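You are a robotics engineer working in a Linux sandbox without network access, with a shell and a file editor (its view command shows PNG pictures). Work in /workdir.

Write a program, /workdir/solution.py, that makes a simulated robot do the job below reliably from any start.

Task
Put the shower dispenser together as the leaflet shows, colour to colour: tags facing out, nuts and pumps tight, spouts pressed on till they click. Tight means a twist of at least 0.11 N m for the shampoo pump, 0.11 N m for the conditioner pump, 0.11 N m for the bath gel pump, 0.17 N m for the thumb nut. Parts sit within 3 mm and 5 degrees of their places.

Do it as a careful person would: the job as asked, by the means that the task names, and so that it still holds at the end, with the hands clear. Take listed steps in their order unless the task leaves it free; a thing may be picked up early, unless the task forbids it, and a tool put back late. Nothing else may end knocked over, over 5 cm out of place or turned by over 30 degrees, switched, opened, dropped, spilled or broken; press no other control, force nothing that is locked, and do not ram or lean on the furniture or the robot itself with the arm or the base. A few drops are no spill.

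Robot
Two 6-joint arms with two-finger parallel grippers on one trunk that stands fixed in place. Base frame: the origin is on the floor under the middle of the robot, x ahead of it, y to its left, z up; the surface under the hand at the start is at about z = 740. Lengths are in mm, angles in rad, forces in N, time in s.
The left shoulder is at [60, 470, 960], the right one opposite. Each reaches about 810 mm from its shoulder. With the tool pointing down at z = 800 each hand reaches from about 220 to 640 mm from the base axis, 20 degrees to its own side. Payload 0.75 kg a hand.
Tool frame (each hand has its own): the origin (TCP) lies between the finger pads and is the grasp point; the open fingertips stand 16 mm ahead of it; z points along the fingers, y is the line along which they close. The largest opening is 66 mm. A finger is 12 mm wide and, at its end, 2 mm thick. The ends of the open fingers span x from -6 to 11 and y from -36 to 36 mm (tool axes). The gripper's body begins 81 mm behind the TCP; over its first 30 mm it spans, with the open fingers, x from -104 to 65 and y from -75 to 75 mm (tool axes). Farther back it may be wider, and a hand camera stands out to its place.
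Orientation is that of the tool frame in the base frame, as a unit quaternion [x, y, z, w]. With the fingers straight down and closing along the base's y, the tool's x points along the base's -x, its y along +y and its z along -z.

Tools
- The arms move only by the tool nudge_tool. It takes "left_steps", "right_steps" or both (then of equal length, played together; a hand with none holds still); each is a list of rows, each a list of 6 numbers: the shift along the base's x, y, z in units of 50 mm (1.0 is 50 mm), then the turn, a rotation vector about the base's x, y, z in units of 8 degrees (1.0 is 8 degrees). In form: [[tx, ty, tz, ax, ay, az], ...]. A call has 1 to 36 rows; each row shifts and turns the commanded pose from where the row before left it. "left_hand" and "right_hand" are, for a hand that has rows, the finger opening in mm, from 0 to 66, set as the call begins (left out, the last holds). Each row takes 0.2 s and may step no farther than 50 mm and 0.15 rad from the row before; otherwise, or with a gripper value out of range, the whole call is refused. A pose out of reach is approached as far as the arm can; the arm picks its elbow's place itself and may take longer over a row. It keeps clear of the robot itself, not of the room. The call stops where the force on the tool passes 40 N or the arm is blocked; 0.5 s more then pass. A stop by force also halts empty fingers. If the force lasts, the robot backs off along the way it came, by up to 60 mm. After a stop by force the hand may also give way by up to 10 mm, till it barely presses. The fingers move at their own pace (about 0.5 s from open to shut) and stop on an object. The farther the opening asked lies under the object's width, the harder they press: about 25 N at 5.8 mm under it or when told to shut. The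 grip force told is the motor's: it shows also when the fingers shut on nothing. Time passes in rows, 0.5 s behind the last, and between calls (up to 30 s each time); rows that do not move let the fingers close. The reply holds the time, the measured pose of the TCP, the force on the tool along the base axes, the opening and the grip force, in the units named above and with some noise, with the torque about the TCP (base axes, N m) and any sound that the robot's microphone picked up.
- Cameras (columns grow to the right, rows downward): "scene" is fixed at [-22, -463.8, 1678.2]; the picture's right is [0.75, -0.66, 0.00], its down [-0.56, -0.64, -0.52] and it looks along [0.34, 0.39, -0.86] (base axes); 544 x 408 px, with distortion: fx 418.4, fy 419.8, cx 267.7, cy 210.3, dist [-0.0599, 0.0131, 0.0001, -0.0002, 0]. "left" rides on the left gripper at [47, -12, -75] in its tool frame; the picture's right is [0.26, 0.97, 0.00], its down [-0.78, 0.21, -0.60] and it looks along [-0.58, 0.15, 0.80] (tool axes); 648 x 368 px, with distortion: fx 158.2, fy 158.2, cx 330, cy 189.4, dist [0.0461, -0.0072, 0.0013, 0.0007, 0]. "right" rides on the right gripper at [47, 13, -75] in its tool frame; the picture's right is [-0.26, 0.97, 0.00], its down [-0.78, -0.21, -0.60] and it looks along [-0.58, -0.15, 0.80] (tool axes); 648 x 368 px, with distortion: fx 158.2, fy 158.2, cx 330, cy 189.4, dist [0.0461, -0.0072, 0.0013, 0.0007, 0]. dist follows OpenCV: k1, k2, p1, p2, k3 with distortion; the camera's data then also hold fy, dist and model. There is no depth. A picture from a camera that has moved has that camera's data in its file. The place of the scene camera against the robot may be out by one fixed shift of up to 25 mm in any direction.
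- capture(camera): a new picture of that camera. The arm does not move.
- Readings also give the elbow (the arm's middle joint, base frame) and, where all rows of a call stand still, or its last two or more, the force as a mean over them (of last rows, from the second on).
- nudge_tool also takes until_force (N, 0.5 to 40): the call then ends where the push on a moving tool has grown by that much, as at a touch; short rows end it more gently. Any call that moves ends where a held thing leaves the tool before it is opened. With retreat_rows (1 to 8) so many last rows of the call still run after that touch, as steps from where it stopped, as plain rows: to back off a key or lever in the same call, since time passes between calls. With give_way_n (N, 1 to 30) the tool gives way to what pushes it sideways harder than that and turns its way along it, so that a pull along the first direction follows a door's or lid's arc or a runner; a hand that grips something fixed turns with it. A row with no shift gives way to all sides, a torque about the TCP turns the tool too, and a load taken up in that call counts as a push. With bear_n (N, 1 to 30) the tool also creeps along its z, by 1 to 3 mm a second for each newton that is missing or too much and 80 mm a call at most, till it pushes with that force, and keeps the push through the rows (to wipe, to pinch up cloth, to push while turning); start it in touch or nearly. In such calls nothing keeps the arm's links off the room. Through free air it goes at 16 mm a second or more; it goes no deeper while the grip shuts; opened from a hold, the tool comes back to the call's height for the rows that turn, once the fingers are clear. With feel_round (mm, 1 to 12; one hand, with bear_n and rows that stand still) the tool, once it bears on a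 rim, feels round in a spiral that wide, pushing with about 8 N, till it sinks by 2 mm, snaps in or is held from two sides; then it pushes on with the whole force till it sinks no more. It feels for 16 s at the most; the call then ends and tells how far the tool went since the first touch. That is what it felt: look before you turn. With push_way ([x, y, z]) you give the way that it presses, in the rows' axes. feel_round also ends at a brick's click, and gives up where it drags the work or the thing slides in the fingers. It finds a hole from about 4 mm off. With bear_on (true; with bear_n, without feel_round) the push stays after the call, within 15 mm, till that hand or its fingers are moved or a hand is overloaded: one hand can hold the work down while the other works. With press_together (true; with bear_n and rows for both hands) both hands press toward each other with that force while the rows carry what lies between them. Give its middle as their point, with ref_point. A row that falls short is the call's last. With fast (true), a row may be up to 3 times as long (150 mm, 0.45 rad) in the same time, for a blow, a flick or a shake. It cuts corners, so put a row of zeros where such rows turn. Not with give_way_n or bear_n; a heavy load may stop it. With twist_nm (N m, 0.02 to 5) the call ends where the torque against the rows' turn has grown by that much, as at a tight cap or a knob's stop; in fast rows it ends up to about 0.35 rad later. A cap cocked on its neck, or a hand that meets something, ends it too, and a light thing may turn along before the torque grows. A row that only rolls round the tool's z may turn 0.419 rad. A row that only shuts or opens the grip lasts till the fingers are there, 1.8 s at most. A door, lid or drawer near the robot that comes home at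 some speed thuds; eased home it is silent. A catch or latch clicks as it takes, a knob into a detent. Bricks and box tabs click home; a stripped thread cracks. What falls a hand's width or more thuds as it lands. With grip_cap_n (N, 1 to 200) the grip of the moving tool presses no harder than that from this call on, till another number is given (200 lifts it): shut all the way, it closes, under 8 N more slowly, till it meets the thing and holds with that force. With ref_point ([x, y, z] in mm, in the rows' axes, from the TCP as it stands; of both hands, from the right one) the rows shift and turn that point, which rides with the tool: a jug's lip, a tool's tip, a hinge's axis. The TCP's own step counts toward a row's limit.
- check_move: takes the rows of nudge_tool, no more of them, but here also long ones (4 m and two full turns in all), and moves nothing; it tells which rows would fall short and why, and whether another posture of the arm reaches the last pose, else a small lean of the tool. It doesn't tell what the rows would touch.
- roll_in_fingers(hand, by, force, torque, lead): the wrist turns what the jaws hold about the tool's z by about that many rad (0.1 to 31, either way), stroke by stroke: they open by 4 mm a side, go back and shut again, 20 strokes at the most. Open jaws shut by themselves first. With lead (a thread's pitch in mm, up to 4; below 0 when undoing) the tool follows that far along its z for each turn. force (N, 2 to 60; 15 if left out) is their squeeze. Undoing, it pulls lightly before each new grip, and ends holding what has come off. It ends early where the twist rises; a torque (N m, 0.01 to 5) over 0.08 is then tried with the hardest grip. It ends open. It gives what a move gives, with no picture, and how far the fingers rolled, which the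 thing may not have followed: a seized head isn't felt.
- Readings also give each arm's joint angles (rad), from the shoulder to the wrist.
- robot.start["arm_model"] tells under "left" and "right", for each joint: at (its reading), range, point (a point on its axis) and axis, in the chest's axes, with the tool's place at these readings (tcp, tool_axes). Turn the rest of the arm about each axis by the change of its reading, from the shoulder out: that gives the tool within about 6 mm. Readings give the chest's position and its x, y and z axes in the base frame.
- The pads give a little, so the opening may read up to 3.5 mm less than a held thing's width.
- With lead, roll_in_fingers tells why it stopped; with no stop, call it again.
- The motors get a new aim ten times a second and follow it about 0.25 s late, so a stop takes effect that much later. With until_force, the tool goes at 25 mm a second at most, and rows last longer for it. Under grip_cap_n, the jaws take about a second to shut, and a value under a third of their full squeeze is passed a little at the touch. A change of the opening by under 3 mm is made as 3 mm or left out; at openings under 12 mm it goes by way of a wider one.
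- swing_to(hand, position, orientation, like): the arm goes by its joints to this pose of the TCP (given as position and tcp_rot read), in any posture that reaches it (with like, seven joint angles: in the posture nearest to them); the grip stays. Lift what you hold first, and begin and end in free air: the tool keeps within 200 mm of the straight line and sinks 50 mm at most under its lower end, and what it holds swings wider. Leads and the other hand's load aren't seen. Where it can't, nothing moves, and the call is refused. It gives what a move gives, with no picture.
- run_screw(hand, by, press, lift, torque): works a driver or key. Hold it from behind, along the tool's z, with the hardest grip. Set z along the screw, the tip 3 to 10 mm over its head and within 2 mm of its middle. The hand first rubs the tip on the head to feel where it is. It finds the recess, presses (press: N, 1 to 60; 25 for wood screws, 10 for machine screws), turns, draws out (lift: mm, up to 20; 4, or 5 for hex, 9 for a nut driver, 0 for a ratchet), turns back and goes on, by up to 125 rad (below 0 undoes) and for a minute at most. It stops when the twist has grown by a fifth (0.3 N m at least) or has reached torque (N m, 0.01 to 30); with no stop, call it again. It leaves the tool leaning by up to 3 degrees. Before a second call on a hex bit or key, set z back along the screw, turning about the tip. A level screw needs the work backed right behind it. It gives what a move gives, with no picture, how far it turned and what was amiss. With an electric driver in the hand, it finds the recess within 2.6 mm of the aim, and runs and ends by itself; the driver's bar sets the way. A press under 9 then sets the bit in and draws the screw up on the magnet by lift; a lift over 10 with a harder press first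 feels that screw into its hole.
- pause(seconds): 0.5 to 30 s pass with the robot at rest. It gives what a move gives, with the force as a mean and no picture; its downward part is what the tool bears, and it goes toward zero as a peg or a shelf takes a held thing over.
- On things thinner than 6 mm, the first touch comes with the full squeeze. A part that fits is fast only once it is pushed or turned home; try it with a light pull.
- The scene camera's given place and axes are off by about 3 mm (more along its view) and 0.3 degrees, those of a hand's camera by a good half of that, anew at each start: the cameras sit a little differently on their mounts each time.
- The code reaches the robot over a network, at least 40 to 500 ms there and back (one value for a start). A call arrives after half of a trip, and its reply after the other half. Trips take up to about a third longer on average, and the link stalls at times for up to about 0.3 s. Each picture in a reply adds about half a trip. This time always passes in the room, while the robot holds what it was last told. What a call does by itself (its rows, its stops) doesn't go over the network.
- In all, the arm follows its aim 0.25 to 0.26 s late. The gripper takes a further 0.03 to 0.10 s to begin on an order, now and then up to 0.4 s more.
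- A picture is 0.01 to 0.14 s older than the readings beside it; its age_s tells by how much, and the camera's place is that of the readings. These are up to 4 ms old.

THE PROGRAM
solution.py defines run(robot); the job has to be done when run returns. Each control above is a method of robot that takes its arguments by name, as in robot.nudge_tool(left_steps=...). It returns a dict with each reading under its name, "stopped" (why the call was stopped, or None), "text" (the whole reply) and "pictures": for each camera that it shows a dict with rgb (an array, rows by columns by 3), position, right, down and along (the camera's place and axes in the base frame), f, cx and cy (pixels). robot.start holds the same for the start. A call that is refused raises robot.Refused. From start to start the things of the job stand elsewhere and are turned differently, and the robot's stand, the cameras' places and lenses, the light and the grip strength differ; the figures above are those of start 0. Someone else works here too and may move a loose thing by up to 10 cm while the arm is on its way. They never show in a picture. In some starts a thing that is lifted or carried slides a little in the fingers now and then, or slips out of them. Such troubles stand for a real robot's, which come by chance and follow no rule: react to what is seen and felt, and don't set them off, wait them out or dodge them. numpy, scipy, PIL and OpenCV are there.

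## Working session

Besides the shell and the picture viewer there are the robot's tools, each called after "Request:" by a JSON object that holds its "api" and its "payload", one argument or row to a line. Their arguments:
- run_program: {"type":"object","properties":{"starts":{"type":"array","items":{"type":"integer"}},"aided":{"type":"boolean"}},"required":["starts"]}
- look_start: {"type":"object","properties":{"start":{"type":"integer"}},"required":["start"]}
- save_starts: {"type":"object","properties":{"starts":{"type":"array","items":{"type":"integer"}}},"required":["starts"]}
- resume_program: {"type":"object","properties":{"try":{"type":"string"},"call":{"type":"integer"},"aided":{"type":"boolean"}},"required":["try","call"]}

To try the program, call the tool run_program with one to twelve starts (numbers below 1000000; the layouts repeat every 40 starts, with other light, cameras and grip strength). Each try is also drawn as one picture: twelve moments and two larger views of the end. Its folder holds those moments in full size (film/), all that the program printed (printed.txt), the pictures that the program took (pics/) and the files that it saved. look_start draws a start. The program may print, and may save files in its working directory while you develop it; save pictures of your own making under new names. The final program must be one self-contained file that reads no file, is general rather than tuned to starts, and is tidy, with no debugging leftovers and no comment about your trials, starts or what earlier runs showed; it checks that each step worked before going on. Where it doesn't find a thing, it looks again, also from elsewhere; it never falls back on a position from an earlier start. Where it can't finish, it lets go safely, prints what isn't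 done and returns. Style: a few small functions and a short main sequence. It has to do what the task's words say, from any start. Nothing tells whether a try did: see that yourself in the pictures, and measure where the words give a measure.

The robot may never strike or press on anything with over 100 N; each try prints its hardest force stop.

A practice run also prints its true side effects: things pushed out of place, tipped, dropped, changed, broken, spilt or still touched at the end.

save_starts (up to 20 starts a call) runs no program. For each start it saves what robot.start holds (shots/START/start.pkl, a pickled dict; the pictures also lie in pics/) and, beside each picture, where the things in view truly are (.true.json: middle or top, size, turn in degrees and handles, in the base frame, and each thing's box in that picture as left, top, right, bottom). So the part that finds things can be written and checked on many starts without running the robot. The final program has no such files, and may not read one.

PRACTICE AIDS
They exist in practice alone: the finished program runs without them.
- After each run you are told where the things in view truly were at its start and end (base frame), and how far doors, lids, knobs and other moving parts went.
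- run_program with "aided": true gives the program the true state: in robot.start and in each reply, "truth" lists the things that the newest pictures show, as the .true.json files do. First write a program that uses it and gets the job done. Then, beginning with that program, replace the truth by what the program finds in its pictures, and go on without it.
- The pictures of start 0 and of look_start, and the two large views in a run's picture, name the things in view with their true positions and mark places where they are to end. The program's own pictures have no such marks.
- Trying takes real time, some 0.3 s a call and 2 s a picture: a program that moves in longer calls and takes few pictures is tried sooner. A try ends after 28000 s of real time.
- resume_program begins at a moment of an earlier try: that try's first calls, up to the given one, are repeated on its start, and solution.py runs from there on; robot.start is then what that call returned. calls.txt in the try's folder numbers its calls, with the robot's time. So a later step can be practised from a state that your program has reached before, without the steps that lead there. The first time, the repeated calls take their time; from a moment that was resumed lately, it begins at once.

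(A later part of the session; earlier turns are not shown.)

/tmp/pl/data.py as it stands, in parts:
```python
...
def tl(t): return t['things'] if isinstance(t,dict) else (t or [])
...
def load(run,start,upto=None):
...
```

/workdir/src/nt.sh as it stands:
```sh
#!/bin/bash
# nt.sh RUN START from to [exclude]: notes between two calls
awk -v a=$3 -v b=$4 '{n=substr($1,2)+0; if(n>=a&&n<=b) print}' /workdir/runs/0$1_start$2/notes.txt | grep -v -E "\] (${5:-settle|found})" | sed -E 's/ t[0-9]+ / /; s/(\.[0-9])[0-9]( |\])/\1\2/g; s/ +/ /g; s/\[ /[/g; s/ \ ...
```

```bash
cd /workdir/src; cat c_vision.py; cat show.py tk.py
```

```text
from b_models import *  # DEV

# ---------------------------------------------------------------- fitting shapes to pictures


class Picture:
    """One picture, with the camera's pose as it was given and the things known to stand in the way."""

    def __init__(self, data):
        self.rgb = np.ascontiguousarray(data["rgb"], np.uint8)
        self.size = np.array(self.rgb.shape[1::-1])
        self.focal = np.array([data["f"], data.get("fy", data["f"])])
        self.centre = np.array([data["cx"], data["cy"]]) - 0.5
        self.dist = np.array(data.get("dist", np.zeros(5)), float)
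        u, _, v = np.linalg.svd(np.array([data["right"], data["down"], data["along"]], float).T)
        self.given = shift(*data["position"])
        self.given[:3, :3] = u @ v
        self.screens = []

    def pixels(self, points):
        """Where points of the camera's frame show."""
        z = np.maximum(points[..., 2], 1e-3)
        x, y = points[..., 0] / z, points[..., 1] / z
        r = np.minimum(x * x + y * y, 6.5)
        k1, k2, p1, p2 = self.dist[:4]
        g = 1 + k1 * r + k2 * r * r
        xy = np.stack([x * g + 2 * p1 * x * y + p2 * (r + 2 * x * x), y * g + p1 * (r + 2 * y * y) + 2 * p2 * x * y], -1)
        return np.clip(xy * self.focal + self.centre, -9e3, 9e3)

    def rays(self, pixels):
        xy = ((np.asarray(pixels, float) - self.centre) / self.focal).reshape(-1, 1, 2)
        xy = cv2.undistortPointsIter(xy, np.eye(3), self.dist, None, None, (3, 30, 1e-8))[:, 0]
        return unit(np.c_[xy, np.ones(len(xy))])

    def shows(self, points, screens=None, border=3):
        """Which points of the camera's frame are in the picture and not hidden."""
        uv = self.pixels(points)
        ok = (points[:, 2] > 10) & np.all((uv > border) & (uv < self.size - 1 - border), 1)
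        reach, rays = norm(points, axis=1), unit(points)
        for model, pose in self.screens if screens is None else screens:
            near = ok & (norm(np.cross(rays, apply(pose, model.centre)), axis=1) < model.radius)
            if near.any():
                ok[near] = model.cast(inv(pose)[:3, 3], rays[near] @ pose[:3, :3])[0] > reach[near] - 1
        return ok


@lru_cache(4)
def smoothed(picture):
    """The picture a little blurred: as it is, and in linear light."""
    levels = np.linspace(0, 1, 256, dtype=np.float32)
    return [cv2.GaussianBlur(cv2.LUT(picture.rgb, 255 * levels ** power), (0, 0), 0.6) for power in (1, 2.2)]


def sample(image, pixels):
    return cv2.remap(image, pixels.astype(np.float32), None, cv2.INTER_LINEAR, borderMode=cv2.BORDER_REPLICATE)


def ramp(values, none, full):
    return np.clip((values - none) / (full - none), 0, 1)


HUE = {"green": (-0.7, 1.6, -0.9), "pink": (0.7, -1.6, 0.9), "yellow": (0.2, 0.75, -2.7)}


def likeness(colours, material):
    """For rows of colours taken across an edge: a number that falls where the material ends."""
    r, g, b = np.moveaxis(colours, -1, 0)
    light = r + g + b + 15
    level = light.mean(-1, keepdims=True)
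    if material == "black":
        return -light / level
    if material == "white":
        return 3 * b / level
    if material == "bright":
        return -np.cumsum(norm(np.diff(colours, axis=-2, prepend=colours[..., :1, :]), axis=-1), -1) / level
    if material == "pink":
        return 2 * (r + b - 2 * g) / light + 0.15 * ramp(r, 215, 250) * ramp(np.minimum(r, b) - g, 0, 6)
    return {"green": 2 * (g - r), "yellow": r + g - 2 * b}.get(material, 3 * (b - r)) / light


def visible_outline(picture, model, pose, screens=None):
    """Outline of a model at `pose` in the camera's frame: its points, pixels, normals and materials."""
    i, out, material = model.outline(inv(pose)[:3, 3])
    points, out = apply(pose, model.points[i]), out @ pose[:3, :3].T
    uv = picture.pixels(points)
    along = unit(picture.pixels(points + model.tangent[i] @ pose[:3, :3].T * 0.1) - uv)
    normal = along[:, ::-1] * [1, -1]
    normal *= np.sign(np.sum(normal * (picture.pixels(points + out * 0.1) - uv), 1))[:, None]
    keep = np.unique(np.c_[(uv / 1.5).round(), normal.round()], axis=0, return_index=True)[1]
    aside = out * norm(points, axis=1)[:, None] * 2 / picture.focal[0]
    for s in (-1, 1):
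        keep = keep[picture.shows((points + s * aside)[keep], screens)]
    return model.points[i[keep]], uv[keep], normal[keep], material[keep]


def nearest_edges(picture, uv, normal, material, reach):
    """Along each normal: how far off the best edge of that material lies, and how sure it is (0 to 1)."""
    steps = np.arange(-reach - 1.5, reach + 1.6, 0.5)
    line = uv[:, None] + normal[:, None] * steps[:, None]
    beside = (normal[:, ::-1] * [0.8, -0.8])[:, None]
    soft, linear = (sum(sample(image, line + s * beside) for s in (-1, 0, 1)) / 3 for image in smoothed(picture))
    like = np.zeros(soft.shape[:2])
    for m in set(material):
        like[material == m] = likeness(soft[material == m], m)
        if m in HUE:
            linear[material == m] += (linear[material == m] @ HUE[m])[..., None] * HUE[m]
    slope = norm(linear[:, 1:-3] - linear[:, 3:-1] + linear[:, :-4] - linear[:, 4:], axis=2)
    peak = (slope[:, 1:-1] >= slope[:, :-2]) & (slope[:, 1:-1] > slope[:, 2:])
    steps = steps[3:-3]
    score = np.where(peak, np.minimum(like[:, 1:-5] - like[:, 5:-1], 0.6), 0) * np.exp(-0.5 * (steps / reach) ** 2)
    row, best = np.arange(len(uv)), score.argmax(1)
    a, b, c = (slope[row, best + k] for k in range(3))
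    offset = steps[best] + np.clip(0.25 * (a - c) / np.minimum(a - 2 * b + c, -1e-6), -0.25, 0.25)
    return offset, np.clip((score[row, best] - 0.04) / 0.12, 0, 1)


class Fit:
    """The pose that lays a model's outline on the edges of one or more views.

    A view is (picture, pose of the reference frame in the camera's, screens); `spread` is how far
    the guess may be off along and about the axes of the frame `about`, by default its own.
    """

    def __init__(self, views, model, guess, spread, reaches=(6, 4, 3, 2), about=None):
        self.pose, self.share, self.count, self.information = guess, 0.0, 0, np.zeros((6, 6))
        about = guess if about is None else about
        inner, x, prior = inv(about) @ guess, np.zeros(6), np.diag(1 / np.square(spread))
        for reach in reaches:
            pairs, sure = [], []
            for picture, frame, screens in views:
                points, uv, normal, material = visible_outline(picture, model, frame @ about @ pose_of(x) @ inner, screens)
                if len(uv):
                    offset, weight = nearest_edges(picture, uv, normal, material, reach)
                    pairs.append((picture, frame @ about, apply(inner, points), uv + normal * offset[:, None], normal))
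                    sure.extend(weight)
            self.shown = len(sure)
            if len(sure) < 8:
                return
            for softness in (0.5, 0.35, 0.25):
                miss = self.misses(pairs, x + np.eye(7, 6) * 1e-4)
                miss, slopes = miss[6], (miss[:6] - miss[6]) / 1e-4
                weight = np.array(sure) / (1 + (miss / (reach * softness)) ** 2) * 2 / reach ** 2
                information = slopes * weight @ slopes.T
                x -= np.linalg.solve(information + prior, slopes @ (weight * miss) + prior @ x)
        hit = (np.array(sure) > 0) & (abs(self.misses(pairs, [x])[0]) < 1.2)
        self.pose, self.share, self.count, self.information = about @ pose_of(x) @ inner, hit.mean(), hit.sum(), information

    def worth(self):
        return self.count / (self.shown + 20)

    @staticmethod
    def misses(pairs, sixes):
        steps = np.array([pose_of(x) for x in sixes])
        out = []
        for picture, frame, points, edge, normal in pairs:
            poses = (frame @ steps).transpose(0, 2, 1)
            out.append(np.sum((picture.pixels(points @ poses[:, :3, :3] + poses[:, 3:, :3]) - edge) * normal, -1))
        return np.hstack(out)


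def fit_on_table(views, thing, guess, off):
    """Fit a resting thing that may be `off` mm from the guess."""
    spread = [off, off, 1.5, thing.rock, thing.rock, off / thing.model.radius]
    fit = Fit(views, thing.model, guess, spread, (7, 5, 4, 3, 2), shift(*guess[:3, 3]))
    fit.pose = thing.turned_like(fit.pose, guess)
    return fit


def grounded(thing, pose, others):
    """The pose of a resting part, lifted onto the base of the holder or of a stand if it lies over one."""
    middle = apply(pose, thing.model.pieces[0][1].mean(0))
    for other in others if thing.place is not None else ():
        *size, height = other.solids[0][1::2]
        if isinstance(other, (Holder, TagStand, PumpStand)) and np.all(abs(apply(inv(other.pose), middle)[:2]) < size):
            return shift(z=TABLE + height - thing.bottom(pose)) @ pose
    return pose


def contrast(picture, model, poses):
    """For some poses in the camera's frame, all near the first: how well the outline lies on changes of colour."""
    points, _, normal, material = visible_outline(picture, model, poses[0])
    if not len(points):
        return np.zeros(len(poses))
    poses = np.transpose(poses, (0, 2, 1))
    uv = picture.pixels(points @ poses[:, :3, :3] + poses[:, 3:, :3])
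    colours = np.stack([sample(smoothed(picture)[0], uv + step * normal) for step in (-3, -1, 1)], -2)
    change = np.tanh(4 * norm(np.diff(np.log(colours + 10), axis=-2), axis=-1))
    if material[0] in HUE:
        inside = likeness(colours, material[0])[..., 0]
        change[..., 1] *= ramp(inside / max(0.05, np.percentile(inside[0], 75)), 0.1, 0.4)
    return (change @ [-0.2, 1]).mean(1)


def colour_across(picture, model, pose, screens, reach):
    """How strong the colour of a part is that many pixels inside its outline, and outside."""
    _, uv, normal, _ = visible_outline(picture, model, pose, screens)
    if len(uv) < 20:
        return np.zeros((2, 1))
    colours = sample(smoothed(picture)[0], uv[:, None] + normal[:, None] * [[-reach], [reach]])
    return (likeness(colours, model.material[0]) * colours.sum(-1)).T


def fit_by_contrast(picture, hand, model, guess, spread):
    """The pose in the hand of a part that is shiny or stands before its own colour.

    spread: how far it may have slid along the tool's axes, swung between the pads and turned about itself.
    """
    def pose(x):
        return shift(*x[:3]) @ swung(guess, x[3]) @ turn(2, x[4])
    rng, best = np.random.default_rng(0), np.zeros((30, 5))
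    for step in 0.6 * 0.8 ** np.arange(14):
        trials = np.r_[best, np.repeat(best, 12, 0) + step * rng.standard_cauchy((360, 5))]
        score = contrast(picture, model, [hand @ pose(x * spread) for x in trials]) - 0.02 * norm(trials, axis=1)
        best = trials[np.argsort(-score)[:30]]
    return pose(best[0] * spread)


def fit_by_edges(view, thing, guess):
    """The pose of a part in the hand. It is taken to have slid or swung only if that fits clearly better."""
    def sharpness(fit):
        return contrast(view[0], thing.model, [view[1] @ fit.pose])[0]

    def merit(fit):
        change = six_of(inv(PADS) @ fit.pose @ inv(guess) @ PADS)
        return fit.worth() - 0.025 * norm(change[:3]) - 0.015 * norm(change[3:]) / thing.swing

    fit, down = Fit([view], thing.model, guess, [1.2, 0.3, 0.4, 0.008, 0.008 + thing.swing / 10, 0.015], about=PADS), -guess[:3, 2]
    for good, swing, steps in ((0.7, 0, [0]), (0.9, thing.swing, [-1, 0, 1]), (0.55, thing.swing, [-6, -5, -4, -3, -2, 2, 3, 4, 5, 6])):
        if fit.share < good:
            guesses = [shift(*slid) @ swung(guess, k * swing) for slid, k in product((0 * down, 4.5 * down, 4.5 * UP), steps)]
            spread = [2, 0.3, 0.6, 0.008, 0.008 + swing, 0.015 + swing / 3]
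            fits = [Fit([view], thing.model, other, spread, (8, 6, 4, 3, 2), PADS) for other in guesses]
            fit = max((other for other in fits if merit(other) > merit(fit) + 0.04 and sharpness(other) > sharpness(fit)), key=merit, default=fit)
    note('edges', fit.share, fit.count)  # DEV
    return thing.turned_like(fit.pose, guess) if fit.share > 0.45 else guess


# ---------------------------------------------------------------- finding things by their colours

LEVELS = np.array([4, 11, 17, 24, 31, 50, 75, 100, 118, 160, 215])
WOOD = np.array([0.23, -0.35])
WHOLE_TABLE = (160, 920, -635, 650)  # DEV


def colour_maps(picture):
    """For each material, how much each pixel looks like it (0 to 255), with the wood as white balance."""
    r, g, b = np.moveaxis(np.log(smoothed(picture)[0] + 8), -1, 0)
    red, blue, light = r - g, b - g, g - 4.8
    wood = np.hypot(red - WOOD[0], blue - WOOD[1]) < 0.12
    if wood.mean() > 0.03:
        red, blue, light = (c - np.float32(np.median(c[wood]) - w) for c, w in zip((red, blue, light), (*WOOD, 0)))
    grey = ramp(np.hypot(red, blue), 0.33, 0.18)
    maps = {"green": ramp(red, -0.1, -0.2) * ramp(blue, -0.15, -0.35), "pink": ramp(red + blue, 0.1, 0.28),
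            "yellow": ramp(blue + 1.5 * red - 0.2 * light, -0.09, -0.22) * ramp(red, 0.04, 0.12), "steel": grey,
            "wood": ramp(np.hypot(red - WOOD[0], blue - WOOD[1]), 0.18, 0.1),
            "white": grey * ramp(light, -0.5, 0.1), "slate": grey * ramp(light, 0.4, -0.1), "black": grey * ramp(light, -0.4, -0.9)}
    return {material: (image * 255).astype(np.uint8) for material, image in maps.items()}


def blot(picture, mask, points):
    """Clear the mask where the hull of some points of the camera's frame shows."""
    points = points[points[:, 2] > 0.3 * norm(points, axis=1)]
    if len(points):
        hull = cv2.convexHull(picture.pixels(points).round().astype(np.int32))
        cv2.polylines(cv2.fillConvexPoly(mask, hull, 0), [hull], True, 0, 4)


def spread_out(points, count):
    """Some of the points, as far apart as they can be."""
    chosen, far = [], np.full(len(points), np.inf)
    while len(chosen) < count and far.max(initial=0) > 3:
        chosen.append(points[far.argmax()])
        far = np.minimum(far, norm(points - chosen[-1], axis=1))
    return chosen


def probes(model, rest):
    """For each material of a resting thing, points in and around it: (level, x and y, weight)."""
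    rng, edge, out = np.random.default_rng(0), apply(rest, model.points), {}
    levels = LEVELS + max(0, edge[:, 2].min() // 15 * 15)
    for material in sorted(set(model.material) - {"bright", "unseen", "none"}):
        own = model.material[model.piece] == material
        a = np.sort(rng.choice(np.flatnonzero(own), 6000))
        b = a[np.lexsort((rng.random(len(a)), model.piece[a]))]
        inside = edge[a] + (edge[b] - edge[a]) * rng.uniform(0.05, 0.5, (len(a), 1))
        around = edge[a] + 7 * unit(rng.normal(size=inside.shape) * [1, 1, 0])
        around = around[cKDTree(np.r_[inside, edge[a]][:, :2]).query(around[:, :2])[0] > 5]
        depth = cKDTree(around[:, :2]).query(inside[:, :2])[0]
        for points, weight in ((inside[depth > 6.5], 1), (around, -1)):
            level = levels[abs(points[:, 2:] - levels).argmin(1)]
            chosen = spread_out(np.c_[points[:, :2], level][abs(points[:, 2] - level) < 3.6], 60)
            out.setdefault(material, []).extend((p[2], p[:2], weight / len(chosen)) for p in chosen)
    return out


class Finder:
    """Lays the colours of some pictures over the table, level by level, and scans them for a shape."""

    def __init__(self, pictures, cameras, area):
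        self.pictures, self.cameras, self.area = pictures, cameras, area
        self.maps = [colour_maps(p) for p in pictures]
        self.open = [{kind: np.full(p.size[::-1], 255, np.uint8) for kind in (*BAY, "grey", "high", "low")} for p in pictures]
        for picture, masks in zip(pictures, self.open):
            for (model, pose), kind in product(picture.screens, ("high", "low")):
                for k in range(len(model.pieces)):
                    blot(picture, masks[kind], apply(pose, model.points[model.piece == k]))

    def rule_out(self, thing):
        """Let nothing else be found in the pixels that a known thing explains or hides."""
        for k, (material, _) in enumerate(thing.model.pieces):
            points = apply(thing.pose, thing.model.points[thing.model.piece == k])
            for picture, camera, masks in zip(self.pictures, self.cameras, self.open):
                blot(picture, masks.get(material, masks["grey"]), apply(inv(camera), points))
                blot(picture, masks["low"], apply(inv(camera), points[points[:, 2] > TABLE + 36]))

    def layer(self, material, level, cell, pad):
        """The share of the views that show the material, for each cell at that height."""
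        x, y = (np.arange(low + (1.5 - pad) * cell, high + (pad + 4) * cell, 4 * cell) for low, high in (self.area[:2], self.area[2:]))
        grid = np.stack(np.meshgrid(x, y, TABLE + level, indexing="ij"), -1)[:, :, 0]
        total = np.zeros((2, 4 * len(x), 4 * len(y)), np.float32)
        for picture, camera, maps, masks in zip(self.pictures, self.cameras, self.maps, self.open):
            points = apply(inv(camera), grid)
            weight = (points[..., 2] > 0.3 * norm(points, axis=-1)) * (300 / np.clip(norm(points, axis=-1), 200, 600)) ** 3
            uv, weight = (cv2.resize(a.astype(np.float32), None, fx=4, fy=4) for a in (picture.pixels(points), weight))
            weight *= cv2.remap(masks.get(material, masks["grey"]) & masks["low" if level < 36 else "high"], uv, None, cv2.INTER_NEAREST)
            total[0] += weight * cv2.remap(maps[material], uv, None, cv2.INTER_LINEAR)
            total[1] += weight
        return cv2.GaussianBlur(((total[0] / 255 + 3) / (total[1] + 10)) ** 2, (0, 0), 0.5)

    def table_edge(self):
        """The x at which the wood begins."""
        rows = (self.layer("wood", 0, 5.0, 0) > 0.5).sum(1)
        return self.area[0] + 5.0 * np.argmax(rows > 0.3 * rows.max())

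    def scan(self, thing, rest, count=4):
        """The likeliest poses of a thing that rests in a given way, each with its score."""
        cell, spots = (3.0 if thing.model.radius < 80 else 6.0), probes(thing.model, rest)
        pad = int(max(norm(xy) for group in spots.values() for _, xy, _ in group) / cell) + 2
        layers = {(m, level): self.layer(m, level, cell, pad) for m in spots for level in {spot[0] for spot in spots[m]}}
        nx, ny = (int((high - low) / cell) for low, high in (self.area[:2], self.area[2:]))
        span = 2 * np.pi / (len(thing.alike) if abs(rest[2, 2]) > 0.9 else 1)
        best, best_yaw = np.zeros((nx, ny), np.float32), np.zeros((nx, ny))
        for yaw in np.arange(0, span, 2 / pad):
            score, spin = 1, turn(2, yaw)[:2, :2] / cell
            for material, group in spots.items():
                match = np.zeros((nx, ny), np.float32)
                for level, xy, weight in group:
                    i, j = (spin @ xy + pad).round().astype(int)
                    cv2.scaleAdd(layers[material, level][i:i + nx, j:j + ny], weight, match, match)
                score = score * np.maximum(match if material == thing.model.material[0] else 0.4 + match, 0)
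            best_yaw[score > best] = yaw
            best = np.maximum(best, score)
        found = []
        for _ in range(count):
            i, j = np.unravel_index(best.argmax(), best.shape)
            found.append((best[i, j], on_table(self.area[0] + i * cell, self.area[2] + j * cell, best_yaw[i, j]) @ rest))
            cv2.circle(best, (int(j), int(i)), 6, 0, -1)
        return found

    def best_views(self, points, others):
        """The views that show some points best."""
        views = []
        for picture, camera in zip(self.pictures, self.cameras):
            seen = apply(inv(camera), points[::len(points) // 30])
            screens = picture.screens + [(other.model, inv(camera) @ other.pose) for other in others]
            shown = picture.shows(seen, screens).mean() if picture.shows(seen, []).mean() > 0.3 else 0
            views.append((shown ** 2 / norm(seen, axis=1).mean(), (picture, inv(camera), screens)))
        return [view for worth, view in sorted(views, key=lambda v: -v[0])[:3] if worth > 0]

    def find(self, thing, rests, others, least):
        """The best pose for a thing at which that share of its outline is seen; None if there is none."""
        best = (0.03, None)
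        for score, pose in sorted((c for rest in rests for c in self.scan(thing, rest)), key=lambda c: -c[0])[:8]:
            score *= 0.3 ** any(norm(gap(pose, wrong)[:2]) < 15 for wrong in thing.not_at)
            if score > max(best[0], 0.4 * (least < 0.4)):
                fit = fit_on_table(self.best_views(apply(pose, thing.model.points), others), thing, grounded(thing, pose, others), 6)
                if fit.share > least and score * fit.share ** 2 > best[0]:
                    best = (score * fit.share ** 2, fit.pose)
                    self.last = np.array([score, fit.share])  # DEV
        return best[1]

    def find_propped(self, thing, others):
        """The pose of a coloured part that lies any way up, on or against other things; None if there is none."""
        model, cell, rng, fits = thing.model, 3.0, np.random.default_rng(0), []
        space = np.stack([self.layer(model.material[0], z, cell, 0) for z in np.arange(0, 230, cell)], -1)
        corner, body = np.array([self.area[0], self.area[2], TABLE]), model.points[model.material[model.piece] == model.material[0]]
        core, turns = 0.85 * (rng.choice(body, 90) - body.mean(0)), Rotation.random(1500, 0)
        blobs = gaussian_filter(space, np.median(core.std(0)) / cell, mode="constant")
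        for _ in range(3):
            peak = np.array(np.unravel_index(blobs.argmax(), blobs.shape))
            views = self.best_views(corner + cell * peak + core / 2, others) if blobs.max() > 0.03 else []
            blobs[tuple(slice(max(0, k - 12), k + 12) for k in peak)] = 0
            spots, cores = np.tile(peak * 1.0, (1500, 1)), core @ turns.inv().as_matrix() / cell
            for step in (2, 2, 1.5, 1.5, 1, 1, 1, 0.5, 0.5, 0.5):
                trials = np.array([spots, spots + step * rng.normal(size=spots.shape)])
                score = map_coordinates(space, np.moveaxis(trials[:, :, None] + cores, -1, 0), order=0).mean(2)
                spots = trials[score.argmax(0), range(1500)]
            for k in np.argsort(-score.max(0))[:120 * bool(views)]:
                about = shift(*corner + cell * spots[k])
                guess = about @ pose_of([0, 0, 0, *turns[k].as_rotvec()]) @ shift(*-body.mean(0))
                fits.append(Fit(views, model, guess, [5, 5, 5, 0.3, 0.3, 0.3], (7, 7, 5, 4, 3, 2), about))
        best = max(fits, key=Fit.worth, default=None)
        if best: note('propped', thing.name, best.share, best.count, six_of(best.pose) / UNITS)  # DEV
        return best.pose if best and best.worth() > 0.57 else None
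import sys; sys.path.insert(0,'/workdir/dev')
from c_vision import *
from mont import mont
import notes
def draw(p,items,scale=2,gamma=.7,rgb=None):
    im=cv2.resize((255*((p.rgb if rgb is None else rgb)[...,::-1]/255)**gamma).astype(np.uint8),None,fx=scale,fy=scale,interpolation=cv2.INTER_CUBIC)
    for it in items:
        model,M=it[:2];col=it[2] if len(it)>2 else (0,0,255)
        _,uv,_,_=visible_outline(p,model,M,it[3] if len(it)>3 else None)
        for u,v in (uv+.5)*scale: im[int(v),int(u)]=col
    return im
if __name__=='__main__':
    # show.py RUN[_START] cols scale ids
    a=sys.argv;rs=a[1].split('_');P=notes.pics(notes.load(*rs));ids=[int(i) for i in a[4:]]
    mont([(255*(notes.pic(P[i])['rgb'][...,::-1]/255)**.8).astype(np.uint8) for i in ids],int(a[2]),'/workdir/view/a.png',float(a[3]),True,[str(i) for i in ids])
# tk.py RUN START CALL name: why a part cannot be moved
from why import *
from top import top,mont
run,s,n,name=sys.argv[1:5];b=pickle.load(open(glob.glob(f'/workdir/runs/0{run}_start{s}/?k_{n}.pkl')[0],'rb'))[0]
for p in b.loose_parts():
    if name in p.name: why(b,p);print('blockers',[t.name for t in blockers(b,p)],'alone',take_cost(b.arms,[],p))
mont([top(b.known(),.7)],1,'/workdir/view/a.png',1,True,[s])
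```

```bash
cd /workdir/src; cat tr.py; python3 - <<'E'
from data import *
L=notes.load('056','223')
for l in L[489:508]:
    r=l['r']
    print(l['n'],l.get('name'),[ (t['middle'],t.get('tilt')) for t in tl(r.get('truth')) if 'nut' in t['name'] and t['middle'][1]>0], r.get('right_position'), r.get('right_gripper_width'), r.get('right_wrist_force'), r.get('heard'))
print([t for t in tl(L[495]['r'].get('truth')) if 'nut' in t['name']])
E
./nt.sh 56 223 530 760 | head -60; python3 show.py 56_223 3 0.9 112 113 117 118 119 120
```

```text
# tr.py RUN START a b [name]: notes between calls a and b, with the part's true offset from its place
from sm import *
run,s,a,b=map(int,sys.argv[1:5]);L=notes.load(run,s);N=open(f'/workdir/runs/{run:03d}_start{s}/notes.txt').read().split('\n');name=None;H=None;last=None;HH={}
o=int(N[0][1:].split()[0]) if 'real' in N[0] else 0
for k,l in enumerate(L):
    for t in tl(l['r'].get('truth')):
        if t['name']=='dispenser holder': H=on_table(*t['centre'][:2],t['yaw']*DEG)
    HH[k+o]=H
for l in N:
    if not l.startswith('['): continue
    n=int(l[1:].split()[0])
    if '=====' in l: name=l.split('===== ')[1].split(' real')[0]
    if a<=n<=b and not re.search(r'\] (ink|learn|settle|STOPPED)' if '-a' not in sys.argv else 'xxx',l):
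        nm=sys.argv[5] if len(sys.argv)>5 and sys.argv[5]!='-a' else name;x=''
        c=[t for t in tl(L[n-o]['r'].get('truth')) if t['name']==nm]
        if c and HH[n] is not None:
            k=nm.split()[-1];p=nm[:-len(k)-1];t=max(c,key=lambda t:t['centre'][2]);e=apply(inv(HH[n]),t['centre']);e-=(BAY[COL[p]] if p in COL else 0 if p=='lock' else np.sign(e[0])*POST,*PL[k])
            x=f"<{e[0]:.0f} {e[1]:.0f} {e[2]:.0f} y{(t['yaw']-yaw_of(HH[n])/DEG+180)%360-180:.0f} t{t['tilt']}>"
        l=re.sub(r'(\d\.\d)\d(?=[\d\s.e+-]*\])',r'\1',l);print(re.sub(r'\[ ','[',re.sub(r' +',' ',re.sub(r' t\d+ ',' ',l)))[:150],x if x!=last else '');last=x
[530 p120] locate thumb nut 0.3 26 [-6.6 3.5 -0.0 -0. 0. 14.3] TRUE [1.2 5.7 6.2] yaw -101 tilt 90
[562 p135] edge 170.00
[595 p150] chose thumb nut right 9.6 24 [258.2 88.2 873.5] 16.0 0
[597 p151] locate thumb nut 0.0 0 [0. 0. 0. 0. 0. -0.] TRUE [-122.9 -356.9 127.3] yaw -41 tilt 0
[605 p155] locate thumb nut 0.0 1 [-0.3 0.3 0.0 -0. -0. -0.] TRUE [-42.7 -346.4 127.2] yaw -41 tilt 0
[636 p170] edge 170.00
[662 p182] chose thumb nut left 4.6 24 [258.2 88.2 873.5] 8.0 0
[664 p183] locate thumb nut 0.1 10 [0.9 0.1 0.0 0. 0. 0.] TRUE [269. -95.3 6.3] yaw -87 tilt 90
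[696 p198] edge 170.00
[729 p213] chose thumb nut right 11.0 24 [258.2 88.2 873.5] 16.0 0
[731 p214] locate thumb nut 0.0 0 [0. 0. 0. 0. 0. 0.] TRUE [-92.9 -362.6 127.3] yaw -41 tilt 0
[731 p214] TROUBLE the thumb nut does not stay where it is seen
[737 p216] chose thumb nut right 3.6 24 [258.2 88.2 873.5] 24.0 0
[739 p217] locate thumb nut 0.0 0 [0. 0. 0. 0. 0. 0.] TRUE [-258.3 -306.2 127.1] yaw -41 tilt 0
[745 p220] chose thumb nut right 3.8 24 [258.2 88.2 873.5] 24.0 0
[747 p221] locate thumb nut 0.0 0 [0. 0. 0. 0. -0. -0.] TRUE [-208.6 -329.1 127.2] yaw -55 tilt 0
[753 p224] chose thumb nut right 6.8 24 [258.2 88.2 873.5] 16.0 0
[755 p225] locate thumb nut 0.0 6 [2.1 0.1 -0.1 -0. 0. -0.] TRUE [-161. -330.7 127.4] yaw -41 tilt 0Traceback (most recent call last):
  File "<stdin>", line 5, in <module>
KeyError: 'middle'
```

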